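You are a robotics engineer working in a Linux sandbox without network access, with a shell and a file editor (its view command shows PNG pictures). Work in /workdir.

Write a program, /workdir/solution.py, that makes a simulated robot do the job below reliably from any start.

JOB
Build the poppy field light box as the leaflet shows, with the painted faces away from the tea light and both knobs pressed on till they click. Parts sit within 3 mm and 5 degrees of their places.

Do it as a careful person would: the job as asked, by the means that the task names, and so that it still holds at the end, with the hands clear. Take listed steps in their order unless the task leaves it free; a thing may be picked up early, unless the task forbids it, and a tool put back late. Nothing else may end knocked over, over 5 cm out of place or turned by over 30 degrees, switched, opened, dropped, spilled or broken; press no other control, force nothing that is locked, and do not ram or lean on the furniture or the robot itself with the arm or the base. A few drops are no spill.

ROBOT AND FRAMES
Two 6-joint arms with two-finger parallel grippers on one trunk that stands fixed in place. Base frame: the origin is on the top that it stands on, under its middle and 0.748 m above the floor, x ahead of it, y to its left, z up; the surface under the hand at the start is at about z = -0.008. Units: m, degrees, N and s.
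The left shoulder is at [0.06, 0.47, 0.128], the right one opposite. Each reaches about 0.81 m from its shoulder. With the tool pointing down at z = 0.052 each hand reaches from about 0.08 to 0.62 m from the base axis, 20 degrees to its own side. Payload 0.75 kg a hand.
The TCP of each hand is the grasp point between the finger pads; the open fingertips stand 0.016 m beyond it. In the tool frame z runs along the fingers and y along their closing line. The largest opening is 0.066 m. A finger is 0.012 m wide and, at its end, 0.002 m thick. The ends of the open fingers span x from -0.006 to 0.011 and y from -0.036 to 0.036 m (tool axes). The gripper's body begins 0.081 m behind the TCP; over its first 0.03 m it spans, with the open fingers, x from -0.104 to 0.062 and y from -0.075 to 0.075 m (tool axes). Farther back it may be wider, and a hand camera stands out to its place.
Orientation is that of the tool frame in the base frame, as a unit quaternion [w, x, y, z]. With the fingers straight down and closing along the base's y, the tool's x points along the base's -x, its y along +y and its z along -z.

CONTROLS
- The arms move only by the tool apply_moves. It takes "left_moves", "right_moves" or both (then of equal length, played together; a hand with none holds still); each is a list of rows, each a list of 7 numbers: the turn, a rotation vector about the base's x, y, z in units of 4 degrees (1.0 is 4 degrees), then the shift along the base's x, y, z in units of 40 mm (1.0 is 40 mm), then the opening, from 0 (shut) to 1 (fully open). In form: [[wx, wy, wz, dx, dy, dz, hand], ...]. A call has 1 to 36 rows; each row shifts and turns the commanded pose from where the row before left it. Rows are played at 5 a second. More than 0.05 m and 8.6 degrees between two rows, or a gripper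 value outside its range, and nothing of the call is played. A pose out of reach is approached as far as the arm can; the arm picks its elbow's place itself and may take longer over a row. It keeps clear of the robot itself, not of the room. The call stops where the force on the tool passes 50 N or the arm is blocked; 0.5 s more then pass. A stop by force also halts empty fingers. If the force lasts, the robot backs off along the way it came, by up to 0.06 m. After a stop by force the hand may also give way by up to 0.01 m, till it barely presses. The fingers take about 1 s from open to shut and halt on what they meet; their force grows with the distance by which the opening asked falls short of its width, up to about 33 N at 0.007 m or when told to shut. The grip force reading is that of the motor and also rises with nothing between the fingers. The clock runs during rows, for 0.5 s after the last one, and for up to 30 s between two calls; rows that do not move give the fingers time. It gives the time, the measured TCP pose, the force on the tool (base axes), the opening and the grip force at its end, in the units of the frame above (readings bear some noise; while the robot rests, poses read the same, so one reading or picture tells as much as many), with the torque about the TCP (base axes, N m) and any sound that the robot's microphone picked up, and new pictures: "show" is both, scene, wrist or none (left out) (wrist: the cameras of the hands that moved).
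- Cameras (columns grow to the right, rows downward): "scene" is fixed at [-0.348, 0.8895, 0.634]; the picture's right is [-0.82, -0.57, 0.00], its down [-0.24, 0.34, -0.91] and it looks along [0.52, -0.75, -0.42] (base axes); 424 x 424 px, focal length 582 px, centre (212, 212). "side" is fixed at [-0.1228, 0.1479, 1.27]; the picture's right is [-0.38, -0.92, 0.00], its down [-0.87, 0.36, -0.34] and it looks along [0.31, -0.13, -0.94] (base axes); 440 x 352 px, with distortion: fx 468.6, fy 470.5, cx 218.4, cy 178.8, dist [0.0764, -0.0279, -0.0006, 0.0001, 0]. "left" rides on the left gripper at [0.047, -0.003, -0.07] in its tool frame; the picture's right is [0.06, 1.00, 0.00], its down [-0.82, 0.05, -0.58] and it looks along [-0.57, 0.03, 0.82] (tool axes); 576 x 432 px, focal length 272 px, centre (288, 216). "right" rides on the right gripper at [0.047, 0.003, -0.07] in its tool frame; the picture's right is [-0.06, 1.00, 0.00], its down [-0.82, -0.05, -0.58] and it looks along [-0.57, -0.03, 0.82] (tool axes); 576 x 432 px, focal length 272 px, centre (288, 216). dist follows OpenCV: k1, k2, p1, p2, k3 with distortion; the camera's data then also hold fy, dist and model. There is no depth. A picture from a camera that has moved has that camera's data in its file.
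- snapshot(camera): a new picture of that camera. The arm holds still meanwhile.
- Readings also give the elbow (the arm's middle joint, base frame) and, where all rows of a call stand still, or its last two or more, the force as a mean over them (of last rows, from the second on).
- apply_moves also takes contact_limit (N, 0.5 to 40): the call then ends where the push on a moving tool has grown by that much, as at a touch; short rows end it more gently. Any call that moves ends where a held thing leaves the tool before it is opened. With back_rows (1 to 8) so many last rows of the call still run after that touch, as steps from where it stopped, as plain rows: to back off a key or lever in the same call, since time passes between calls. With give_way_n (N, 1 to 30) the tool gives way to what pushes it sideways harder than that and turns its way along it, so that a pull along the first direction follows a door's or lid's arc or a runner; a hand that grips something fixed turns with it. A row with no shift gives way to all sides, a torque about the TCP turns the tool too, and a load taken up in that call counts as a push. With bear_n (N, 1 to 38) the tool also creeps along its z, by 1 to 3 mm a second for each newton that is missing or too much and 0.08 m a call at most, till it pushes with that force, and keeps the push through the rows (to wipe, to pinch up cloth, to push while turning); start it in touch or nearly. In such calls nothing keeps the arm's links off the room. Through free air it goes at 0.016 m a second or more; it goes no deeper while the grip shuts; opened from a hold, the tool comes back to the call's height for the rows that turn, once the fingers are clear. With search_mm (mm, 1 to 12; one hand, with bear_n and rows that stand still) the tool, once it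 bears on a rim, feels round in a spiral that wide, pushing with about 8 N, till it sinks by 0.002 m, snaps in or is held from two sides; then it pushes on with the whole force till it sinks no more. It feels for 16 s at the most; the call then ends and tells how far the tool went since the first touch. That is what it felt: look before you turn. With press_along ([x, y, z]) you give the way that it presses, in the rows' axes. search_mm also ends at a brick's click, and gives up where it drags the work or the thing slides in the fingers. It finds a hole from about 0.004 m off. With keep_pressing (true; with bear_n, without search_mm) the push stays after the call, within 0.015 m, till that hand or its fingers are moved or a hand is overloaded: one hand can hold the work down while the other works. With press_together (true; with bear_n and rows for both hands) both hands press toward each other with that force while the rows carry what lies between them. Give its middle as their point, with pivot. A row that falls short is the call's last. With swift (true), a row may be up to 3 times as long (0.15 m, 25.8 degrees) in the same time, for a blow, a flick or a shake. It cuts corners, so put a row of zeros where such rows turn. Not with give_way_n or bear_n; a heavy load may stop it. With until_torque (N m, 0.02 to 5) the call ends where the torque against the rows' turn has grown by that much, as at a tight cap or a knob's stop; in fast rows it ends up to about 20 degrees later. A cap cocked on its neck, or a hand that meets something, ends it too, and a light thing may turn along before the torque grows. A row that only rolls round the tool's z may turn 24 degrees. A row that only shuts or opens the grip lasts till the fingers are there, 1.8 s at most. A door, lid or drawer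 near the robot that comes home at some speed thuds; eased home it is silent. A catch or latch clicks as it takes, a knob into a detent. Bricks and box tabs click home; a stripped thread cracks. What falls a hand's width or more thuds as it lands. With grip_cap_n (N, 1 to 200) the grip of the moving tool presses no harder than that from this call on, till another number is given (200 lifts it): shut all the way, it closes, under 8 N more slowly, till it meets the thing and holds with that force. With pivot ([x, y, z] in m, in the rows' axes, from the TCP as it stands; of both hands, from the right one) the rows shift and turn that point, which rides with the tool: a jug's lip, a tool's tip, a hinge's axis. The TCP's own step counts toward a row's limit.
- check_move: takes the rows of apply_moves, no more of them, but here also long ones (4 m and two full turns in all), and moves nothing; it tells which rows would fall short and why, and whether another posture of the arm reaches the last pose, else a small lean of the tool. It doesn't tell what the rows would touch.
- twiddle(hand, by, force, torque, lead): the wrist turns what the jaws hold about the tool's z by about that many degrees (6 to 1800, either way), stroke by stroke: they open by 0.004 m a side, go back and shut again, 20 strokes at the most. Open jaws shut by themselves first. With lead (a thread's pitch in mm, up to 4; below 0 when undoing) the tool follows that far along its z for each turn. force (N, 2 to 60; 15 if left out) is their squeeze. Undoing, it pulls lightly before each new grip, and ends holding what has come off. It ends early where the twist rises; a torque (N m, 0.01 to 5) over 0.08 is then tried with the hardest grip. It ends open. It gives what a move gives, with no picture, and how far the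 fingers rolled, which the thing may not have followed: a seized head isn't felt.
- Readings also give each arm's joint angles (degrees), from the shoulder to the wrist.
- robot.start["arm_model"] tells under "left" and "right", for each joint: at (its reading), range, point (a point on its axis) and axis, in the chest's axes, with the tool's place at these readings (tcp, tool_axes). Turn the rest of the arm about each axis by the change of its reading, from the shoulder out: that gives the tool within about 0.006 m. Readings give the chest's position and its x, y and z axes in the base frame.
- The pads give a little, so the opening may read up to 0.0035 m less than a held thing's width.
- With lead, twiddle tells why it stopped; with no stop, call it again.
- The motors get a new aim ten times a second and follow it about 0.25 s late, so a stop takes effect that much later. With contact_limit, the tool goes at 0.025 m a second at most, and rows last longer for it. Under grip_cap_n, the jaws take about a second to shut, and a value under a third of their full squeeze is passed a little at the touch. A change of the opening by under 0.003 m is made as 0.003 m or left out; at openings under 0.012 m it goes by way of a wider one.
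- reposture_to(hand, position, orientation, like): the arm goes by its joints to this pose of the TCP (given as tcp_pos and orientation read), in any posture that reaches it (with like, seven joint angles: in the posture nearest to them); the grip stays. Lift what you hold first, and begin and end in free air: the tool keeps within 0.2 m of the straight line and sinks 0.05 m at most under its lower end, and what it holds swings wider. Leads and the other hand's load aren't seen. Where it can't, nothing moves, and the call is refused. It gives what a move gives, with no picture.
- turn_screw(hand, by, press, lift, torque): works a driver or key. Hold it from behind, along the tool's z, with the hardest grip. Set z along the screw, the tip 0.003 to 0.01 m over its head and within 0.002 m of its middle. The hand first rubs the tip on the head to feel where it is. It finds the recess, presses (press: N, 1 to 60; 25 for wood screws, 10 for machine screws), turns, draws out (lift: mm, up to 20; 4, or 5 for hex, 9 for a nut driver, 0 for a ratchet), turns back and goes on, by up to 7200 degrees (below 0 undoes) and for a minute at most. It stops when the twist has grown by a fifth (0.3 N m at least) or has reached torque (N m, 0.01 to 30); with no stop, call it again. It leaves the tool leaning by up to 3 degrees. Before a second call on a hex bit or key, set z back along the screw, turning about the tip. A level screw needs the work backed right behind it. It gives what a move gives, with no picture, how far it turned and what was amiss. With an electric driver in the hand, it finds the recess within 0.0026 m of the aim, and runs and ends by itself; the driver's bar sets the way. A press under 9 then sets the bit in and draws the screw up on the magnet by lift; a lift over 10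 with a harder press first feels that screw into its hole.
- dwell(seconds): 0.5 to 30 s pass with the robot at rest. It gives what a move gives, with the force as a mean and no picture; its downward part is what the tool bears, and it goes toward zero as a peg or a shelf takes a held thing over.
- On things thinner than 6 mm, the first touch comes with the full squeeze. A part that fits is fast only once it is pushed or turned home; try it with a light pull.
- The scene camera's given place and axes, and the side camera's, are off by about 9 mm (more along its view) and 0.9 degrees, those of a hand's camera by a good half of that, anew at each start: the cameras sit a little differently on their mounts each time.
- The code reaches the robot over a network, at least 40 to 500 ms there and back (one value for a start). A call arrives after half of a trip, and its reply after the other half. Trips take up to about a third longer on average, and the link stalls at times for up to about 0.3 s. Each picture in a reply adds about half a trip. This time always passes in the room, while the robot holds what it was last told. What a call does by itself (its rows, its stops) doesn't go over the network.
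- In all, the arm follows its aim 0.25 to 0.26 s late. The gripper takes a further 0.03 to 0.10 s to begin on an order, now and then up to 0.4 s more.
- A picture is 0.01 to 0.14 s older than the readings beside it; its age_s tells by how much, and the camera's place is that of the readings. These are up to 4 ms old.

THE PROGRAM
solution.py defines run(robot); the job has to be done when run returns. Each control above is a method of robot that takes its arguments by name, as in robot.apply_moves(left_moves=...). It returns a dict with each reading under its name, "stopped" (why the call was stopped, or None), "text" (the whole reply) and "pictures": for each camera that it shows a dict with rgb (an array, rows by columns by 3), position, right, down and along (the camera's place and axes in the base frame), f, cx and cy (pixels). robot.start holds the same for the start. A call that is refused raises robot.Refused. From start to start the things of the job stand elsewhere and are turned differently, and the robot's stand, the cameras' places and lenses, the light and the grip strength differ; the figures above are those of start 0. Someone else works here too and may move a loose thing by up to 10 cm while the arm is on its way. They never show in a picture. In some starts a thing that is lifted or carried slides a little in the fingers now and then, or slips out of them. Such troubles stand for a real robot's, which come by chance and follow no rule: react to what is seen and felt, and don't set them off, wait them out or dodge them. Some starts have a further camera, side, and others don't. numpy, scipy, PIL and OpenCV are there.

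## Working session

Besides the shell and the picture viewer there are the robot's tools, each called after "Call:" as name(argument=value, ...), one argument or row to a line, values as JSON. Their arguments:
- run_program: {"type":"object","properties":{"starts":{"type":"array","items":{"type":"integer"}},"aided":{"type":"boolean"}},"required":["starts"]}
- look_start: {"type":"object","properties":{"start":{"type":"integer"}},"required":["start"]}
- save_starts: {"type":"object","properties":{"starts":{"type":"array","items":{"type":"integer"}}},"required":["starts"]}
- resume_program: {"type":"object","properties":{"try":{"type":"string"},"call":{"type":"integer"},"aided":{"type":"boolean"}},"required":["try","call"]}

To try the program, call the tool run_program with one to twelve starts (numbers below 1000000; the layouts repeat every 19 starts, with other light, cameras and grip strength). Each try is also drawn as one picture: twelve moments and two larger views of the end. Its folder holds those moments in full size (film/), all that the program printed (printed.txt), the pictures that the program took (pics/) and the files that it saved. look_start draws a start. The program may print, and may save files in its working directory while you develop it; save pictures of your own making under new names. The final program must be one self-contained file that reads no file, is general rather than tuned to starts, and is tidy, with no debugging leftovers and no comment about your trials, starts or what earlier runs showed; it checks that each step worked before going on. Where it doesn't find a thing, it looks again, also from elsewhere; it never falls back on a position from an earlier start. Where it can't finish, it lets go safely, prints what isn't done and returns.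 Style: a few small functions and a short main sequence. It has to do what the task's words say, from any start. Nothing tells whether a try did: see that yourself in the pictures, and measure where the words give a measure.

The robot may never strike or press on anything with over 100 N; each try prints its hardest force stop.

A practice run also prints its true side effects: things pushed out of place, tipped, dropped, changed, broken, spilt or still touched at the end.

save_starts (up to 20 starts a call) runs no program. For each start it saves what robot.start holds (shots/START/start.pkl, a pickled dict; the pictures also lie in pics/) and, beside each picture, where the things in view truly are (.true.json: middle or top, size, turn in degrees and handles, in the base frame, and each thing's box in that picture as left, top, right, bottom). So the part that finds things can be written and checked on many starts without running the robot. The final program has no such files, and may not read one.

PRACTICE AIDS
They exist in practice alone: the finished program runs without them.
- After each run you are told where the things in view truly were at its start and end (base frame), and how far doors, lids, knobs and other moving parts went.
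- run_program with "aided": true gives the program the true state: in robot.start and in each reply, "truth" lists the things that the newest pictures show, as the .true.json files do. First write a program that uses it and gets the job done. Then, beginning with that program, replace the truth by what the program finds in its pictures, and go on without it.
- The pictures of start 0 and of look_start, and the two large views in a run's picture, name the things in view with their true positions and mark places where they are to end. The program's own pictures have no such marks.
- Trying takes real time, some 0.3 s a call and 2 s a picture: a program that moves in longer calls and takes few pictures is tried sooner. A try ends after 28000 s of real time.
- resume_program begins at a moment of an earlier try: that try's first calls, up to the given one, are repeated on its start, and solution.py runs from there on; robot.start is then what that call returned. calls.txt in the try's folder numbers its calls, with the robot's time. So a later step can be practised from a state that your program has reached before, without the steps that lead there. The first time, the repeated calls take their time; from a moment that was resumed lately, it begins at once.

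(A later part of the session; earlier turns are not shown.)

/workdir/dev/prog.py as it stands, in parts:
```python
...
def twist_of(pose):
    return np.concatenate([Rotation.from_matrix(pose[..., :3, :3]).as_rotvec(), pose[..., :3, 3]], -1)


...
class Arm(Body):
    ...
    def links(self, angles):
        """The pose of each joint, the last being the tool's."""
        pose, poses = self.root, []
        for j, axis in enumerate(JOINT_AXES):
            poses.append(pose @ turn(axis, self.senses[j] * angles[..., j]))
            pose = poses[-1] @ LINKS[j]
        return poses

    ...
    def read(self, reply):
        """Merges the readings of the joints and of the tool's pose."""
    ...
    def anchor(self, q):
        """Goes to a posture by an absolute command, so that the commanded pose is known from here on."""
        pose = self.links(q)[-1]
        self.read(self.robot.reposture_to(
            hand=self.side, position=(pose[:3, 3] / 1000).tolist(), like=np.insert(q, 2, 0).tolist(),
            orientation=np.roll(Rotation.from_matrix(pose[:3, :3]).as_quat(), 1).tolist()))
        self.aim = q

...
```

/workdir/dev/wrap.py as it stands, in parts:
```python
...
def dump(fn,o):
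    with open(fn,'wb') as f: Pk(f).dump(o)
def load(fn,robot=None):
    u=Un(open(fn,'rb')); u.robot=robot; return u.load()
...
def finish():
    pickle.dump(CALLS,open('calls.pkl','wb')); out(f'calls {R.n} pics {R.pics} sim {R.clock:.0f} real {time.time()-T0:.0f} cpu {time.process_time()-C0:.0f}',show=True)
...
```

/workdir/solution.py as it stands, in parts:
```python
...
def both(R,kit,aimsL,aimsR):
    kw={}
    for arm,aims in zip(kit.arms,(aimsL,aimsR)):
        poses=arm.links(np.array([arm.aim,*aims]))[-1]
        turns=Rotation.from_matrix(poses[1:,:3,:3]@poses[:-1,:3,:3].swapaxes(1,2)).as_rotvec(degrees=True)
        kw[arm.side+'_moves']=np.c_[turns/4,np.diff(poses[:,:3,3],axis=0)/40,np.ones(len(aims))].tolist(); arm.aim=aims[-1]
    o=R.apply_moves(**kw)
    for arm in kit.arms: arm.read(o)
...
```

Call:
run_program(
  starts=[7,2],
  aided=true,
)

```text
start 7: the program crashed; ended at 189 s after 87 calls; force stops 0; side effects: none; picture: runs/009_start7/film.png
truly, at the start (base frame, m): grooved base middle [0.224, 0.042, 0.053], turned -13.0 degrees; green grass panel middle [0.251, 0.258, 0.046], turned -89.0 degrees; red poppy panel middle [0.143, 0.255, 0.046], turned -89.0 degrees; yellow wheat panel middle [0.287, 0.259, 0.046], turned -89.0 degrees; purple hill panel middle [0.215, 0.257, 0.046], turned -89.0 degrees; blue sky panel middle [0.179, 0.256, 0.046], turned -89.0 degrees; side wall middle [0.321, -0.132, 0.04], turned -88.0 degrees; side wall middle [0.323, -0.184, 0.04], turned -88.0 degrees; case roof middle [0.188, -0.219, 0.009], turned -88.0 degrees; electric tea light middle [0.343, -0.285, 0.015], turned -173.0 degrees; dark wooden knob middle [0.273, -0.229, 0.006], turned -176.0 degrees; dark wooden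 knob middle [0.294, -0.297, 0.009], turned -88.0 degrees; light box leaflet middle [0.49, 0.031, 0.123], turned -88.0 degrees; case parts board middle [0.256, -0.217, -0.002], turned -88.0 degrees; cut-out board middle [0.215, 0.257, -0.001], turned -89.0 degrees; napkin middle [0.361, -0.424, 0.018], its own corners [[0.374, -0.344, -0.008], [0.462, -0.469, -0.003], [0.331, -0.527, -0.01], [0.229, -0.384, -0.009]], 31% lying open
truly, at the end (base frame, m): grooved base middle [0.224, 0.042, 0.053], turned -13.0 degrees; green grass panel middle [0.251, 0.258, 0.046], turned -89.0 degrees; red poppy panel middle [0.143, 0.255, 0.046], turned -89.0 degrees; yellow wheat panel middle [0.287, 0.259, 0.046], turned -89.0 degrees; purple hill panel middle [0.215, 0.257, 0.046], turned -89.0 degrees; blue sky panel middle [0.179, 0.256, 0.046], turned -89.0 degrees; side wall middle [0.321, -0.132, 0.04], turned -88.0 degrees; side wall middle [0.323, -0.184, 0.04], turned -88.0 degrees; case roof middle [0.188, -0.219, 0.009], turned -88.0 degrees; electric tea light middle [0.343, -0.285, 0.015], turned -173.0 degrees; dark wooden knob middle [0.273, -0.229, 0.006], turned -176.0 degrees; dark wooden knob middle [0.294, -0.297, 0.009], turned -88.0 degrees; case parts board middle [0.256, -0.217, -0.002], turned -88.0 degrees; light box leaflet middle [0.49, 0.031, 0.123], turned -88.0 degrees; napkin middle [0.361, -0.424, 0.018], its own corners [[0.374, -0.344, -0.008], [0.462, -0.469, -0.003], [0.331, -0.527, -0.01], [0.229, -0.384, -0.009]], 31% lying open; cut-out board middle [0.215, 0.257, -0.001], turned -89.0 degrees
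Traceback (most recent call last):
  File "solution.py", line 27, in run
    both(R,kit,*[[x+p for p in pat] for x in t]); res[name].append([a.aim-a.q for a in kit.arms])
    ~~~~^^^^^^^^^^^^^^^^^^^^^^^^^^^^^^^^^^^^^^^^
  File "solution.py", line 9, in both
    o=R.apply_moves(**kw)
  File "/workdir/dev/wrap.py", line 13, in g
    o=f(**kw); s.n+=1; s.clock=o.get('clock',s.clock); s.pics+=name=='snapshot'
Refused: row 2 steps farther than a row can; nothing moved

start 2: the program crashed; ended at 181 s after 87 calls; force stops 0; side effects: none; picture: runs/009_start2/film.png
truly, at the start (base frame, m): grooved base middle [0.262, -0.038, 0.061], turned 0.0 degrees; green grass panel middle [0.356, 0.171, 0.054], turned -98.0 degrees; red poppy panel middle [0.249, 0.186, 0.054], turned -98.0 degrees; yellow wheat panel middle [0.392, 0.166, 0.054], turned -98.0 degrees; purple hill panel middle [0.321, 0.176, 0.054], turned -98.0 degrees; blue sky panel middle [0.285, 0.181, 0.054], turned -98.0 degrees; side wall middle [0.365, -0.19, 0.048], turned -96.0 degrees; side wall middle [0.359, -0.242, 0.048], turned -96.0 degrees; case roof middle [0.22, -0.256, 0.016], turned -96.0 degrees; electric tea light middle [0.358, -0.299, 0.022], turned -61.0 degrees; dark wooden knob middle [0.305, -0.311, 0.013], turned -173.0 degrees; dark wooden knob middle [0.312, -0.349, 0.016], turned -96.0 degrees; cut-out board middle [0.321, 0.176, 0.007], turned -98.0 degrees; light box leaflet middle [0.56, -0.046, 0.13], turned -95.0 degrees; case parts board middle [0.288, -0.264, 0.006], turned -96.0 degrees; yellow t-shirt middle [0.437, 0.399, 0.02], its own corners (two of the hem, then the upper outer ends) [[0.405, 0.355, -0.001], [0.381, 0.418, -0.001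], [0.414, 0.45, -0.001], [0.496, 0.313, -0.001]], the middle of its top edge [0.433, 0.428, 0.028], 29% lying open
truly, at the end (base frame, m): grooved base middle [0.262, -0.038, 0.061], turned 0.0 degrees; green grass panel middle [0.356, 0.171, 0.054], turned -98.0 degrees; red poppy panel middle [0.249, 0.186, 0.054], turned -98.0 degrees; yellow wheat panel middle [0.392, 0.166, 0.054], turned -98.0 degrees; purple hill panel middle [0.321, 0.176, 0.054], turned -98.0 degrees; blue sky panel middle [0.285, 0.181, 0.054], turned -98.0 degrees; side wall middle [0.365, -0.19, 0.048], turned -96.0 degrees; side wall middle [0.359, -0.242, 0.048], turned -96.0 degrees; case roof middle [0.22, -0.256, 0.016], turned -96.0 degrees; electric tea light middle [0.358, -0.299, 0.022], turned -61.0 degrees; dark wooden knob middle [0.305, -0.311, 0.013], turned -173.0 degrees; dark wooden knob middle [0.312, -0.349, 0.016], turned -96.0 degrees; case parts board middle [0.288, -0.264, 0.006], turned -96.0 degrees; cut-out board middle [0.321, 0.176, 0.007], turned -98.0 degrees; napkin middle [0.36, -0.485, 0.025], its own corners [[0.384, -0.408, 0.0], [0.451, -0.545, 0.005], [0.314, -0.582, -0.002], [0.234, -0.425, -0.002]], 31% lying open; light box leaflet middle [0.56, -0.046, 0.13], turned -95.0 degrees
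Traceback (most recent call last):
  File "solution.py", line 27, in run
    both(R,kit,*[[x+p for p in pat] for x in t]); res[name].append([a.aim-a.q for a in kit.arms])
    ~~~~^^^^^^^^^^^^^^^^^^^^^^^^^^^^^^^^^^^^^^^^
  File "solution.py", line 9, in both
    o=R.apply_moves(**kw)
  File "/workdir/dev/wrap.py", line 13, in g
    o=f(**kw); s.n+=1; s.clock=o.get('clock',s.clock); s.pics+=name=='snapshot'
Refused: row 2 steps farther than a row can; nothing moved
```

```bash
cd /workdir; cat runs/009_start*/dev.txt
```

```text
step.5   L mean [-0.02 -2.27  0.01 -0.21 -0.57 -0.01] sd [0.14 0.4  0.68 0.1  0.33 0.19]
step.5   R mean [ 0.01 -1.33 -0.52 -0.21 -0.43 -0.04] sd [0.32 0.16 0.24 0.11 0.22 0.32]
step-.5  L mean [ 0.17 -0.24 -0.48  0.18  0.28  0.28] sd [0.21 0.47 0.78 0.1  0.51 0.21]
step-.5  R mean [ 0.18 -0.05 -0.19  0.14  0.24  0.22] sd [0.18 0.24 0.38 0.14 0.24 0.17]
step1.2  L mean [ 0.02 -2.05 -0.29 -0.07 -0.48 -0.15] sd [0.2  0.67 1.38 0.12 0.7  0.21]
step1.2  R mean [-0.1  -1.33 -0.59 -0.06 -0.38 -0.07] sd [0.25 0.31 0.46 0.07 0.33 0.22]
ramp     L mean [-0.13 -2.16 -0.19 -0.1  -0.4  -0.  ] sd [0.07 0.19 0.38 0.1  0.18 0.08]
ramp     R mean [-0.1  -1.27 -0.68 -0.16 -0.27 -0.01] sd [0.13 0.12 0.18 0.16 0.16 0.12]
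dith1    L mean [ 0.05 -1.39 -0.14 -0.03 -0.14  0.06] sd [0.13 0.13 0.43 0.06 0.28 0.16]
dith1    R mean [ 0.1  -0.76 -0.52  0.05  0.15  0.18] sd [0.13 0.17 0.16 0.04 0.15 0.13]
dith2    L mean [ 0.08 -1.28 -0.2  -0.06 -0.04  0.24] sd [0.07 0.35 0.44 0.1  0.25 0.14]
dith2    R mean [ 0.17 -0.78 -0.18  0.07 -0.19  0.19] sd [0.13 0.19 0.29 0.07 0.12 0.18]
step.5   L mean [-0.01 -1.89 -0.88 -0.2  -0.15 -0.03] sd [0.11 0.21 0.38 0.08 0.19 0.13]
step.5   R mean [-0.21 -1.24 -0.89 -0.14 -0.2  -0.2 ] sd [0.13 0.18 0.21 0.09 0.14 0.12]
step-.5  L mean [ 0.17 -0.52  0.21  0.13 -0.05  0.16] sd [0.12 0.25 0.43 0.15 0.31 0.15]
step-.5  R mean [ 0.3  -0.12  0.01  0.08  0.14  0.42] sd [0.17 0.12 0.26 0.08 0.19 0.15]
step1.2  L mean [ 0.17 -2.12 -0.19 -0.16 -0.59 -0.02] sd [0.14 0.5  0.8  0.09 0.31 0.21]
step1.2  R mean [-0.23 -1.27 -0.92 -0.14 -0.25 -0.15] sd [0.16 0.16 0.23 0.15 0.19 0.2 ]
ramp     L mean [-0.09 -2.15 -0.3  -0.16 -0.5  -0.01] sd [0.07 0.22 0.32 0.08 0.2  0.1 ]
ramp     R mean [-0.18 -1.35 -0.81 -0.25 -0.24 -0.02] sd [0.08 0.1  0.14 0.06 0.13 0.14]
dith1    L mean [ 0.05 -1.37 -0.19  0.01 -0.14  0.12] sd [0.08 0.2  0.29 0.06 0.18 0.12]
dith1    R mean [ 0.   -0.75 -0.45  0.03  0.09  0.13] sd [0.11 0.1  0.17 0.05 0.06 0.13]
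dith2    L mean [ 0.11 -1.29 -0.31 -0.07  0.03  0.16] sd [0.09 0.23 0.33 0.08 0.21 0.11]
dith2    R mean [ 0.12 -0.74 -0.35  0.08 -0.07  0.24] sd [0.09 0.13 0.14 0.1  0.13 0.13]
```

```bash
cd /workdir; python - <<'EOF'
s=open('solution.py').read()
i=s.index("    P={")
s=s[:i]+'''    ramp=[(play*2+1)*s for s in (.5,1,1,.8,.6,.4,.2,0,0)]
    D=[]
    def go(name,t,pat):
        both(R,kit,*[[x+p for p in pat] for x in t]); D.append((name,[a.aim for a in kit.arms],[a.q for a in kit.arms]))
    try:
        for i in range(8): go('same',q0,ramp)
        for i in range(3): go('hold',q0,[0*o]*2)
        for i in range(16): go('ramp',[q+rng.uniform(-.35,.35,6) for q in q0],ramp)
        go('x',q0,ramp)
        for j in (0,3,4,2,1):
            t=[q.copy() for q in q0]
            for i in range(12):
                t=[x-np.eye(6)[j]*.08 for x in t]; go(f'j{j}',t,[0*o]*1)
            go('x',q0,ramp)
    finally:
        pickle.dump(D,open('D.pkl','wb')); finish()
'''
open('solution.py','w').write(s)
EOF
```

```text
(no output)
```

Call:
run_program(
  starts=[7],
  aided=true,
)

```text
start 7: the program ran to its end; ended at 136 s after 95 calls; force stops 0; side effects: none; picture: runs/010_start7/film.png
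truly, at the start (base frame, m): grooved base middle [0.224, 0.042, 0.053], turned -13.0 degrees; green grass panel middle [0.251, 0.258, 0.046], turned -89.0 degrees; red poppy panel middle [0.143, 0.255, 0.046], turned -89.0 degrees; yellow wheat panel middle [0.287, 0.259, 0.046], turned -89.0 degrees; purple hill panel middle [0.215, 0.257, 0.046], turned -89.0 degrees; blue sky panel middle [0.179, 0.256, 0.046], turned -89.0 degrees; side wall middle [0.321, -0.132, 0.04], turned -88.0 degrees; side wall middle [0.323, -0.184, 0.04], turned -88.0 degrees; case roof middle [0.188, -0.219, 0.009], turned -88.0 degrees; electric tea light middle [0.343, -0.285, 0.015], turned -173.0 degrees; dark wooden knob middle [0.273, -0.229, 0.006], turned -176.0 degrees; dark wooden knob middle [0.294, -0.297, 0.009], turned -88.0 degrees; light box leaflet middle [0.49, 0.031, 0.123], turned -88.0 degrees; case parts board middle [0.256, -0.217, -0.002], turned -88.0 degrees; cut-out board middle [0.215, 0.257, -0.001], turned -89.0 degrees; napkin middle [0.361, -0.424, 0.018], its own corners [[0.374, -0.344, -0.008], [0.462, -0.469, -0.003], [0.331, -0.527, -0.01], [0.229, -0.384, -0.009]], 31% lying open
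truly, at the end (base frame, m): grooved base middle [0.224, 0.042, 0.053], turned -13.0 degrees; green grass panel middle [0.251, 0.258, 0.046], turned -89.0 degrees; red poppy panel middle [0.143, 0.255, 0.046], turned -89.0 degrees; yellow wheat panel middle [0.287, 0.259, 0.046], turned -89.0 degrees; purple hill panel middle [0.215, 0.257, 0.046], turned -89.0 degrees; blue sky panel middle [0.179, 0.256, 0.046], turned -89.0 degrees; side wall middle [0.321, -0.132, 0.04], turned -88.0 degrees; side wall middle [0.323, -0.184, 0.04], turned -88.0 degrees; case roof middle [0.188, -0.219, 0.009], turned -88.0 degrees; electric tea light middle [0.343, -0.285, 0.015], turned -173.0 degrees; dark wooden knob middle [0.273, -0.229, 0.006], turned -176.0 degrees; dark wooden knob middle [0.294, -0.297, 0.009], turned -88.0 degrees; case parts board middle [0.256, -0.217, -0.002], turned -88.0 degrees; light box leaflet middle [0.49, 0.031, 0.123], turned -88.0 degrees; napkin middle [0.361, -0.424, 0.018], its own corners [[0.374, -0.344, -0.008], [0.462, -0.469, -0.003], [0.331, -0.527, -0.01], [0.229, -0.384, -0.009]], 31% lying open; cut-out board middle [0.215, 0.257, -0.001], turned -89.0 degrees
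calls 95 pics 0 sim 136 real 78 cpu 0
```

```bash
cd /workdir/dev; cat > an7.py <<'EOF'
from wrap import *
D=pickle.load(open('/workdir/runs/010_start7/D.pkl','rb')); kit,_,_=load('/workdir/runs/008_start7/state44.pkl')
f=lambda v:' '.join('%5.2f'%x for x in v)
for k,arm in enumerate(kit.arms):
  print(arm.side,D[0][1][k]); last=D[0][2][k]
  for name,aim,q in D:
    a,b=arm.links(aim[k])[-1],arm.links(q[k])[-1]
    if k==0 or name in('same','j0','j2'): print(f'{name:5}',f(aim[k]-q[k]),'|',f((a-b)[:3,3]),'|',f(np.degrees(twist_of(a@inv(b))[:3])), '| dq',f(q[k]-last) if name[0]=='j' else '')
    last=q[k]
EOF
python an7.py
```

```text
left [ 66.16  25.38  47.88  -0.   106.74 106.16]
same  -0.12 -1.91 -0.84 -0.18 -0.21 -0.04 |  0.80  2.09 19.86 | -2.64 -1.35  0.13 | dq 
same  -0.13 -2.06 -0.32 -0.25 -0.40 -0.17 |  0.78  2.94 18.48 | -2.44 -1.33  0.02 | dq 
same  -0.33 -2.09 -0.44  0.03 -0.31 -0.06 |  1.41  3.32 19.36 | -2.61 -1.11  0.26 | dq 
same  -0.23 -2.32 -0.14 -0.18 -0.60 -0.04 |  1.21  3.33 19.75 | -2.74 -1.39  0.23 | dq 
same  -0.15 -1.97 -0.54 -0.18 -0.51 -0.05 |  1.13  1.95 18.80 | -2.69 -1.38  0.14 | dq 
same  -0.12 -1.92 -0.77 -0.29 -0.32 -0.18 |  1.25  2.04 19.53 | -2.64 -1.46  0.02 | dq 
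same  -0.23 -2.03 -0.82 -0.18 -0.15 -0.05 |  1.50  2.89 20.75 | -2.68 -1.37  0.24 | dq 
same  -0.14 -1.88 -0.44 -0.03 -0.21 -0.03 |  0.20  2.71 17.63 | -2.30 -1.04  0.12 | dq 
hold  -0.15 -1.88 -0.43 -0.03 -0.21 -0.04 |  0.22  2.74 17.57 | -2.29 -1.04  0.12 | dq 
hold  -0.15 -1.88 -0.43 -0.03 -0.21 -0.04 |  0.22  2.74 17.57 | -2.29 -1.04  0.12 | dq 
hold  -0.15 -1.88 -0.43 -0.03 -0.21 -0.04 |  0.22  2.74 17.57 | -2.29 -1.04  0.12 | dq 
ramp  -0.02 -1.91 -0.68 -0.25 -0.12  0.10 |  0.07  2.41 19.11 | -2.38 -1.32  0.20 | dq 
ramp  -0.13 -1.81 -0.88 -0.22  0.06 -0.01 |  0.75  2.74 19.36 | -2.32 -1.26  0.18 | dq 
ramp  -0.17 -1.76 -0.91 -0.13 -0.02 -0.02 |  1.02  2.33 19.03 | -2.42 -1.18  0.19 | dq 
ramp  -0.25 -1.92 -0.55 -0.11 -0.31 -0.00 |  1.44  2.74 18.48 | -2.49 -1.23  0.28 | dq 
ramp  -0.18 -2.39 -0.01 -0.19 -0.70 -0.17 |  0.94  3.17 19.63 | -2.75 -1.42  0.07 | dq 
ramp  -0.09 -2.04 -0.53 -0.13 -0.28  0.03 |  0.11  2.61 19.32 | -2.56 -1.27  0.16 | dq 
ramp  -0.05 -1.75 -0.47 -0.21  0.04  0.14 | -0.19  3.13 16.77 | -1.92 -1.06  0.24 | dq 
ramp  -0.07 -1.86 -0.99 -0.35 -0.30  0.09 |  1.24  1.51 20.17 | -2.75 -1.57  0.25 | dq 
ramp  -0.13 -2.11 -0.62 -0.23 -0.49  0.12 |  1.04  2.07 20.31 | -2.84 -1.51  0.30 | dq 
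ramp  -0.12 -2.15 -0.19 -0.29 -0.47  0.05 |  0.71  3.23 18.69 | -2.47 -1.38  0.25 | dq 
ramp  -0.21 -1.75 -0.46 -0.19 -0.10 -0.09 |  1.24  3.13 16.65 | -2.04 -1.09  0.18 | dq 
ramp  -0.07 -2.20 -0.44 -0.19 -0.55  0.20 |  0.41  2.07 20.19 | -2.85 -1.45  0.32 | dq 
ramp  -0.10 -1.81 -0.67 -0.16  0.03  0.19 |  0.25  2.87 18.23 | -2.18 -1.14  0.33 | dq 
ramp  -0.17 -2.16 -0.22 -0.13 -0.55 -0.05 |  0.77  2.85 18.81 | -2.63 -1.30  0.16 | dq 
ramp  -0.07 -2.26 -0.06 -0.20 -0.60  0.11 |  0.09  2.76 18.83 | -2.59 -1.37  0.23 | dq 
ramp  -0.10 -2.32 -0.21 -0.08 -0.72  0.00 |  0.18  2.31 20.12 | -2.94 -1.37  0.13 | dq 
x     -0.26 -1.92 -0.76 -0.08 -0.30  0.01 |  1.60  2.30 19.55 | -2.70 -1.27  0.29 | dq 
j0    -0.22 -1.91 -0.56 -0.08 -0.30  0.12 |  1.13  2.55 18.44 | -2.50 -1.19  0.36 | dq -0.12 -0.01 -0.20 -0.00  0.00 -0.11
j0    -0.23 -1.90 -0.54 -0.09 -0.30  0.15 |  1.25  2.63 18.31 | -2.48 -1.19  0.41 | dq -0.06 -0.01 -0.01  0.01 -0.00 -0.03
j0    -0.10 -1.85 -0.53 -0.09 -0.30  0.13 |  0.27  2.13 17.82 | -2.41 -1.17  0.26 | dq -0.21 -0.05 -0.02 -0.00 -0.00  0.02
j0    -0.09 -1.84 -0.51 -0.09 -0.30  0.12 |  0.17  2.11 17.69 | -2.39 -1.17  0.24 | dq -0.09 -0.01 -0.01  0.00 -0.00  0.01
j0    -0.13 -1.84 -0.51 -0.08 -0.30  0.14 |  0.41  2.21 17.62 | -2.38 -1.15  0.29 | dq -0.04 -0.01 -0.01 -0.01  0.00 -0.02
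j0    -0.04 -1.84 -0.40 -0.13 -0.30  0.16 | -0.13  2.24 17.13 | -2.26 -1.17  0.24 | dq -0.16  0.00 -0.10  0.06 -0.00 -0.02
j0    -0.11 -1.84 -0.40 -0.13 -0.29  0.17 |  0.33  2.49 17.14 | -2.26 -1.16  0.31 | dq -0.01  0.00 -0.00 -0.00 -0.00 -0.01
j0    -0.08 -1.83 -0.39 -0.08 -0.26  0.23 | -0.07  2.43 17.02 | -2.23 -1.11  0.33 | dq -0.11 -0.01 -0.01 -0.05 -0.03 -0.06
j0    -0.12 -1.83 -0.39 -0.07 -0.26  0.31 |  0.17  2.53 17.01 | -2.23 -1.10  0.44 | dq -0.04 -0.00  0.00 -0.01  0.00 -0.08
j0    -0.03 -1.83 -0.41 -0.08 -0.27  0.43 | -0.41  2.20 17.06 | -2.24 -1.12  0.49 | dq -0.16 -0.00  0.01  0.00  0.01 -0.13
j0    -0.11 -1.57 -0.63  0.02  0.11  0.22 | -0.21  2.60 16.08 | -1.91 -0.87  0.33 | dq  0.00 -0.26  0.23 -0.09 -0.37  0.21
j0    -0.20 -1.57 -0.63  0.01  0.11  0.22 |  0.40  2.92 16.09 | -1.90 -0.87  0.41 | dq  0.00  0.00 -0.01  0.00 -0.01  0.00
x     -0.12 -1.46 -1.14 -0.04  0.29  0.03 |  0.27  2.07 17.72 | -2.10 -0.97  0.16 | dq 
j3    -0.12 -1.46 -1.14 -0.12  0.29  0.03 |  0.52  2.18 17.72 | -2.07 -1.04  0.18 | dq  0.00  0.00  0.00  0.00  0.00  0.00
j3    -0.12 -1.46 -1.14 -0.20  0.29  0.03 |  0.76  2.29 17.72 | -2.04 -1.11  0.20 | dq  0.00  0.00  0.00  0.00  0.00  0.00
j3    -0.05 -1.46 -1.13 -0.28  0.29  0.16 |  0.51  2.17 17.65 | -1.99 -1.18  0.29 | dq -0.07 -0.01 -0.01  0.00  0.00 -0.13
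j3    -0.05 -1.46 -1.13 -0.36  0.29  0.16 |  0.76  2.28 17.65 | -1.96 -1.25  0.31 | dq  0.00  0.00  0.00  0.00  0.00  0.00
j3    -0.05 -1.46 -1.13 -0.44  0.29  0.16 |  1.00  2.39 17.66 | -1.93 -1.32  0.33 | dq  0.00  0.00  0.00  0.00  0.00  0.00
j3    -0.05 -1.46 -1.13 -0.52  0.29  0.16 |  1.25  2.50 17.66 | -1.90 -1.39  0.35 | dq  0.00  0.00  0.00  0.00  0.00  0.00
j3     0.05 -1.47 -1.12 -0.44  0.31  0.24 |  0.18  2.15 17.69 | -1.92 -1.31  0.30 | dq -0.10  0.01 -0.01 -0.17 -0.02 -0.07
j3     0.08 -1.45 -0.93 -0.08  0.06  0.24 | -0.94  1.14 16.59 | -2.09 -1.01  0.18 | dq -0.03 -0.02 -0.19 -0.44  0.24  0.00
j3     0.08 -1.45 -0.93 -0.16  0.06  0.24 | -0.69  1.25 16.59 | -2.06 -1.08  0.20 | dq  0.00  0.00  0.00  0.00  0.00  0.00
j3     0.08 -1.45 -0.93 -0.24  0.06  0.24 | -0.45  1.36 16.59 | -2.03 -1.15  0.22 | dq  0.00  0.00  0.00  0.00  0.00  0.00
j3     0.08 -1.45 -0.93 -0.32  0.06  0.24 | -0.20  1.46 16.60 | -2.00 -1.22  0.24 | dq  0.00  0.00  0.00  0.00  0.00  0.00
j3     0.07 -1.47 -0.53 -0.35 -0.19  0.24 | -0.03  1.56 14.69 | -1.86 -1.20  0.26 | dq  0.01  0.01 -0.40 -0.05  0.25 -0.00
x     -0.25 -1.70 -1.06 -0.19 -0.12  0.07 |  2.07  1.97 19.18 | -2.56 -1.32  0.37 | dq 
j4    -0.25 -1.69 -1.05 -0.19 -0.20  0.07 |  2.14  1.72 19.06 | -2.61 -1.35  0.37 | dq -0.00 -0.01 -0.02 -0.00 -0.00 -0.00
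j4    -0.22 -1.69 -0.43 -0.15 -0.31  0.14 |  1.42  2.46 16.04 | -2.17 -1.11  0.40 | dq -0.03  0.00 -0.62 -0.04  0.03 -0.07
j4    -0.22 -1.69 -0.43 -0.15 -0.40  0.14 |  1.54  2.19 15.97 | -2.24 -1.14  0.40 | dq -0.00 -0.01 -0.00  0.00  0.00  0.00
j4    -0.13 -1.69 -0.46 -0.16 -0.03  0.16 |  0.45  3.06 16.25 | -1.93 -1.02  0.34 | dq -0.08  0.01  0.03  0.01 -0.45 -0.02
j4    -0.11 -1.69 -0.45 -0.10 -0.00  0.13 |  0.05  2.99 16.25 | -1.93 -0.96  0.27 | dq -0.02 -0.00 -0.00 -0.06 -0.11  0.03
j4    -0.11 -1.69 -0.45 -0.10 -0.08  0.13 |  0.16  2.73 16.25 | -2.00 -0.99  0.27 | dq  0.00  0.00  0.00  0.00  0.00  0.00
j4    -0.12 -1.68 -0.32 -0.06 -0.22  0.13 |  0.19  2.49 15.46 | -2.01 -0.95  0.27 | dq  0.01 -0.02 -0.13 -0.04  0.06 -0.00
j4    -0.12 -1.70 -0.25 -0.06 -0.33  0.13 |  0.27  2.32 15.31 | -2.07 -0.98  0.27 | dq  0.00  0.02 -0.07 -0.00  0.03  0.00
j4    -0.12 -1.70 -0.25 -0.06 -0.41  0.13 |  0.38  2.07 15.32 | -2.14 -1.01  0.27 | dq  0.00  0.00  0.00  0.00  0.00  0.00
j4    -0.10 -1.49 -0.84 -0.11  0.32  0.15 |  0.07  2.84 16.53 | -1.79 -0.91  0.28 | dq -0.02 -0.21  0.59  0.05 -0.81 -0.02
j4    -0.10 -1.51 -0.76 -0.10  0.00  0.20 |  0.39  2.01 16.29 | -2.03 -1.01  0.33 | dq -0.00  0.02 -0.08 -0.01  0.23 -0.05
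j4    -0.10 -1.52 -0.26 -0.07 -0.18  0.15 |  0.14  2.42 13.93 | -1.77 -0.85  0.28 | dq  0.01  0.02 -0.50 -0.03  0.10  0.04
x     -0.26 -2.19  0.19 -0.19 -0.77  0.12 |  1.55  3.32 17.03 | -2.46 -1.29  0.43 | dq 
j2    -0.26 -2.18  0.11 -0.19 -0.77  0.12 |  1.62  3.16 17.36 | -2.53 -1.32  0.43 | dq -0.00 -0.01 -0.00  0.00  0.00  0.00
j2    -0.26 -2.18  0.03 -0.19 -0.77  0.12 |  1.68  3.01 17.76 | -2.60 -1.35  0.43 | dq  0.00  0.00  0.00  0.00  0.00  0.00
j2    -0.13 -2.22  0.32 -0.19 -0.78  0.17 |  0.47  3.22 16.64 | -2.38 -1.25  0.36 | dq -0.12  0.03 -0.37 -0.00  0.01 -0.05
j2    -0.08 -2.06  0.17 -0.17 -0.39  0.13 | -0.26  3.71 16.17 | -2.03 -1.08  0.27 | dq -0.05 -0.15  0.07 -0.02 -0.39  0.04
j2    -0.06 -2.06  0.08 -0.17 -0.39  0.20 | -0.41  3.47 16.57 | -2.10 -1.11  0.31 | dq -0.03 -0.00  0.00 -0.00  0.00 -0.07
j2    -0.06 -2.06  0.00 -0.17 -0.39  0.20 | -0.34  3.33 16.98 | -2.17 -1.14  0.31 | dq  0.00  0.00  0.00  0.00  0.00  0.00
j2    -0.06 -2.06 -0.08 -0.17 -0.39  0.20 | -0.28  3.19 17.38 | -2.25 -1.17  0.31 | dq  0.00  0.00  0.00  0.00  0.00  0.00
j2    -0.04 -2.05  0.24 -0.16 -0.80  0.21 | -0.10  2.42 15.69 | -2.32 -1.20  0.30 | dq -0.02 -0.01 -0.40 -0.00  0.41 -0.01
j2    -0.03 -2.06  0.18 -0.17 -0.48  0.21 | -0.57  3.32 16.08 | -2.09 -1.10  0.29 | dq -0.01  0.00 -0.02  0.01 -0.32 -0.00
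j2    -0.03 -1.97  0.07 -0.22 -0.40  0.23 | -0.40  3.25 15.96 | -2.03 -1.13  0.32 | dq -0.00 -0.08  0.03  0.05 -0.07 -0.01
j2    -0.03 -2.00  0.05 -0.22 -0.43  0.23 | -0.38  3.21 16.29 | -2.09 -1.16  0.32 | dq  0.00  0.03 -0.06 -0.00  0.03  0.00
j2    -0.03 -2.00 -0.03 -0.22 -0.43  0.23 | -0.32  3.07 16.69 | -2.17 -1.19  0.32 | dq  0.00  0.00  0.00  0.00  0.00  0.00
x     -0.01 -1.71 -0.94 -0.40  0.00  0.20 |  0.60  2.14 18.73 | -2.26 -1.43  0.31 | dq 
j1    -0.03 -1.80 -0.86 -0.19  0.01  0.21 | -0.05  2.27 19.04 | -2.34 -1.24  0.29 | dq  0.02  0.01 -0.08 -0.21 -0.00 -0.02
j1    -0.04 -1.92 -0.02 -0.20 -0.48  0.21 | -0.09  2.68 15.86 | -2.13 -1.16  0.30 | dq  0.01  0.04 -0.84  0.01  0.49  0.01
j1    -0.04 -2.00 -0.02 -0.20 -0.58  0.21 | -0.05  2.53 16.53 | -2.30 -1.23  0.30 | dq -0.00  0.00 -0.00 -0.00  0.10 -0.00
j1    -0.03 -2.05 -0.06 -0.20 -0.57  0.21 | -0.10  2.57 17.06 | -2.37 -1.26  0.30 | dq -0.00 -0.04  0.03 -0.00 -0.00 -0.00
j1    -0.01 -1.82 -0.14 -0.21 -0.29  0.22 | -0.44  2.83 15.65 | -1.98 -1.09  0.29 | dq -0.03 -0.31  0.08  0.01 -0.29 -0.01
j1    -0.02 -1.86 -0.21 -0.16 -0.27  0.22 | -0.53  2.81 16.35 | -2.08 -1.09  0.28 | dq  0.01 -0.04  0.07 -0.05 -0.02 -0.00
j1    -0.02 -1.94 -0.21 -0.16 -0.27  0.22 | -0.60  2.98 17.00 | -2.16 -1.12  0.28 | dq  0.00  0.00  0.00  0.00  0.00  0.00
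j1     0.01 -2.03 -0.22 -0.19 -0.48  0.23 | -0.49  2.46 17.69 | -2.41 -1.27  0.27 | dq -0.03  0.01  0.00  0.03  0.21 -0.01
j1     0.01 -1.73 -0.25 -0.16 -0.32  0.23 | -0.51  2.30 15.43 | -2.04 -1.07  0.27 | dq  0.00 -0.38  0.04 -0.03 -0.16 -0.00
j1     0.01 -1.80 -0.25 -0.16 -0.29  0.23 | -0.62  2.57 15.97 | -2.07 -1.09  0.27 | dq -0.00 -0.01 -0.01  0.00 -0.03 -0.00
j1     0.01 -1.88 -0.25 -0.16 -0.29  0.23 | -0.70  2.75 16.62 | -2.14 -1.12  0.27 | dq  0.00  0.00  0.00  0.00  0.00  0.00
j1     0.01 -1.97 -0.24 -0.16 -0.38  0.23 | -0.65  2.65 17.31 | -2.31 -1.19  0.27 | dq  0.00  0.01 -0.01 -0.00  0.10  0.00
x     -0.02 -2.21 -0.24 -0.16 -0.72  0.27 | -0.06  1.86 19.30 | -2.83 -1.43  0.33 | dq 
right [42.51 -6.29 91.14 -0.   95.15 42.51]
same   0.04 -1.45 -0.71 -0.21 -0.30  0.08 |  0.37 -0.30 11.88 |  1.51 -1.95 -0.05 | dq 
same  -0.08 -1.43 -0.88 -0.38 -0.36  0.12 |  1.83 -0.73 12.64 |  1.52 -2.23 -0.22 | dq 
same  -0.07 -1.18 -0.62 -0.00 -0.14  0.08 |  0.11 -0.44  9.87 |  1.31 -1.43 -0.15 | dq 
same  -0.06 -1.26 -0.99 -0.35 -0.34  0.18 |  2.16 -0.14 12.18 |  1.49 -2.15 -0.27 | dq 
same  -0.19 -1.54 -0.70 -0.28 -0.44 -0.04 |  1.66 -1.29 12.33 |  1.61 -2.17 -0.18 | dq 
same  -0.19 -1.25 -0.91 -0.26 -0.35  0.12 |  2.31 -0.61 11.74 |  1.50 -2.03 -0.33 | dq 
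same  -0.20 -1.06 -1.00 -0.30 -0.35  0.12 |  2.93 -0.25 11.16 |  1.41 -1.99 -0.34 | dq 
same  -0.25 -1.36 -0.62 -0.21 -0.30 -0.12 |  1.42 -1.61 10.89 |  1.39 -1.82 -0.15 | dq 
j0    -0.17 -1.68 -0.39 -0.08 -0.24  0.12 | -0.37 -2.04 11.57 |  1.50 -1.76 -0.30 | dq -0.01  0.00 -0.00 -0.00 -0.00 -0.00
j0    -0.25 -1.55 -0.38 -0.08 -0.24  0.12 |  0.10 -2.22 10.79 |  1.40 -1.66 -0.38 | dq -0.00 -0.13 -0.01  0.00 -0.00 -0.00
j0    -0.33 -1.55 -0.38 -0.08 -0.24  0.12 |  0.41 -2.56 10.79 |  1.40 -1.66 -0.46 | dq  0.00  0.00  0.00  0.00  0.00  0.00
j0    -0.19 -1.47 -0.38 -0.13 -0.23  0.17 |  0.09 -1.98 10.36 |  1.31 -1.63 -0.37 | dq -0.22 -0.08  0.00  0.04 -0.01 -0.05
j0    -0.27 -1.47 -0.38 -0.13 -0.23  0.17 |  0.39 -2.32 10.36 |  1.31 -1.63 -0.45 | dq  0.00  0.00  0.00  0.00  0.00  0.00
j0    -0.24 -1.51 -0.39 -0.12 -0.21  0.17 |  0.17 -2.30 10.56 |  1.31 -1.64 -0.42 | dq -0.11  0.03  0.00 -0.00 -0.03  0.00
j0    -0.16 -1.48 -0.38 -0.13 -0.23  0.19 | -0.08 -1.86 10.36 |  1.30 -1.64 -0.36 | dq -0.17 -0.03 -0.01  0.00  0.02 -0.02
j0    -0.24 -1.48 -0.38 -0.13 -0.23  0.19 |  0.22 -2.20 10.36 |  1.30 -1.64 -0.44 | dq  0.00  0.00  0.00  0.00  0.00  0.00
j0    -0.10 -1.48 -0.40 -0.08 -0.13  0.29 | -0.60 -1.66 10.50 |  1.28 -1.56 -0.40 | dq -0.22 -0.00  0.02 -0.04 -0.09 -0.10
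j0    -0.16 -1.48 -0.40 -0.08 -0.13  0.30 | -0.36 -1.94 10.50 |  1.28 -1.56 -0.47 | dq -0.01  0.00 -0.00 -0.01 -0.00 -0.01
j0    -0.24 -1.48 -0.40 -0.08 -0.13  0.30 | -0.05 -2.27 10.50 |  1.28 -1.56 -0.55 | dq  0.00  0.00  0.00  0.00  0.00  0.00
j0    -0.13 -1.48 -0.40 -0.08 -0.13  0.28 | -0.49 -1.84 10.50 |  1.27 -1.56 -0.42 | dq -0.19  0.00 -0.00  0.01 -0.00  0.02
j2    -0.30 -1.54 -0.67 -0.17 -0.27  0.13 |  1.29 -1.94 12.18 |  1.55 -1.94 -0.44 | dq -0.08 -0.02 -0.01 -0.00  0.02 -0.03
j2    -0.27 -1.53 -0.36 -0.18 -0.24  0.19 |  0.41 -2.61 10.56 |  1.30 -1.69 -0.48 | dq -0.03 -0.01 -0.39  0.01 -0.03 -0.07
j2    -0.28 -1.53 -0.43 -0.19 -0.24  0.19 |  0.59 -2.50 10.92 |  1.35 -1.74 -0.48 | dq  0.01 -0.00 -0.01  0.00  0.00  0.00
j2    -0.28 -1.51 -0.39 -0.15 -0.26  0.19 |  0.49 -2.43 10.66 |  1.35 -1.70 -0.48 | dq -0.00 -0.01 -0.12 -0.03  0.02 -0.00
j2    -0.28 -1.53 -0.42 -0.15 -0.29  0.19 |  0.58 -2.34 10.90 |  1.40 -1.75 -0.48 | dq  0.00  0.02 -0.05 -0.00  0.03  0.00
j2    -0.11 -1.53 -0.47 -0.20 -0.25  0.00 |  0.07 -1.75 11.21 |  1.38 -1.80 -0.13 | dq -0.17  0.00 -0.03  0.05 -0.03  0.19
j2    -0.11 -1.53 -0.55 -0.20 -0.25  0.00 |  0.25 -1.59 11.63 |  1.44 -1.86 -0.13 | dq  0.00  0.00  0.00  0.00  0.00  0.00
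j2    -0.09 -1.37 -0.63  0.12  0.07  0.02 | -0.99 -1.05 11.08 |  1.39 -1.34 -0.10 | dq -0.02 -0.17 -0.01 -0.32 -0.32 -0.02
j2    -0.09 -1.37 -0.71  0.12  0.07  0.02 | -0.82 -0.89 11.50 |  1.44 -1.39 -0.10 | dq  0.00  0.00  0.00  0.00  0.00  0.00
j2    -0.10 -1.35 -0.58  0.11  0.05  0.02 | -0.98 -1.12 10.82 |  1.36 -1.32 -0.10 | dq  0.01 -0.01 -0.20  0.01  0.02  0.00
j2    -0.10 -1.35 -0.66  0.11  0.04  0.02 | -0.80 -0.96 11.17 |  1.41 -1.37 -0.10 | dq  0.00 -0.01 -0.01 -0.00  0.00 -0.00
j2    -0.10 -1.35 -0.74  0.11  0.04  0.02 | -0.63 -0.80 11.60 |  1.46 -1.43 -0.10 | dq  0.00  0.00  0.00  0.00  0.00  0.00
```

```bash
cd /workdir; python - <<'EOF'
s=open('solution.py').read()
i=s.index("    ramp=[")
s=s[:i]+'''    D=[]
    def go(name,t):
        for a,x in zip(kit.arms[:1],t): a.anchor(x)
        D.append((name,[a.aim for a in kit.arms],[a.q for a in kit.arms]))
    try:
        for i in range(8): go('back',[q+play*2+1 for q in q0]); go('same',q0)
        for i in range(3): go('hold',q0)
        for j in (0,3,4,2,1):
            t=[q.copy() for q in q0]
            for i in range(12):
                t=[x-np.eye(6)[j]*.08 for x in t]; go(f'j{j}',t)
            go('back',[q+play*2+1 for q in q0]); go('x',q0)
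    finally:
        pickle.dump(D,open('D.pkl','wb')); finish()
'''
open('solution.py','w').write(s)
EOF
```

```text
(no output)
```

Call:
run_program(
  starts=[7],
  aided=true,
)

```text
start 7: the program ran to its end; ended at 85 s after 91 calls; force stops 0; side effects: none; picture: runs/011_start7/film.png
truly, at the start (base frame, m): grooved base middle [0.224, 0.042, 0.053], turned -13.0 degrees; green grass panel middle [0.251, 0.258, 0.046], turned -89.0 degrees; red poppy panel middle [0.143, 0.255, 0.046], turned -89.0 degrees; yellow wheat panel middle [0.287, 0.259, 0.046], turned -89.0 degrees; purple hill panel middle [0.215, 0.257, 0.046], turned -89.0 degrees; blue sky panel middle [0.179, 0.256, 0.046], turned -89.0 degrees; side wall middle [0.321, -0.132, 0.04], turned -88.0 degrees; side wall middle [0.323, -0.184, 0.04], turned -88.0 degrees; case roof middle [0.188, -0.219, 0.009], turned -88.0 degrees; electric tea light middle [0.343, -0.285, 0.015], turned -173.0 degrees; dark wooden knob middle [0.273, -0.229, 0.006], turned -176.0 degrees; dark wooden knob middle [0.294, -0.297, 0.009], turned -88.0 degrees; light box leaflet middle [0.49, 0.031, 0.123], turned -88.0 degrees; case parts board middle [0.256, -0.217, -0.002], turned -88.0 degrees; cut-out board middle [0.215, 0.257, -0.001], turned -89.0 degrees; napkin middle [0.361, -0.424, 0.018], its own corners [[0.374, -0.344, -0.008], [0.462, -0.469, -0.003], [0.331, -0.527, -0.01], [0.229, -0.384, -0.009]], 31% lying open
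truly, at the end (base frame, m): grooved base middle [0.224, 0.042, 0.053], turned -13.0 degrees; green grass panel middle [0.251, 0.258, 0.046], turned -89.0 degrees; red poppy panel middle [0.143, 0.255, 0.046], turned -89.0 degrees; yellow wheat panel middle [0.287, 0.259, 0.046], turned -89.0 degrees; purple hill panel middle [0.215, 0.257, 0.046], turned -89.0 degrees; blue sky panel middle [0.179, 0.256, 0.046], turned -89.0 degrees; side wall middle [0.321, -0.132, 0.04], turned -88.0 degrees; side wall middle [0.323, -0.184, 0.04], turned -88.0 degrees; case roof middle [0.188, -0.219, 0.009], turned -88.0 degrees; electric tea light middle [0.343, -0.285, 0.015], turned -173.0 degrees; dark wooden knob middle [0.273, -0.229, 0.006], turned -176.0 degrees; dark wooden knob middle [0.294, -0.297, 0.009], turned -88.0 degrees; case parts board middle [0.256, -0.217, -0.002], turned -88.0 degrees; light box leaflet middle [0.49, 0.031, 0.123], turned -88.0 degrees; napkin middle [0.361, -0.424, 0.018], its own corners [[0.374, -0.344, -0.008], [0.462, -0.469, -0.003], [0.331, -0.527, -0.01], [0.229, -0.384, -0.009]], 31% lying open; cut-out board middle [0.215, 0.257, -0.001], turned -89.0 degrees
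calls 91 pics 0 sim 84 real 48 cpu 0
```

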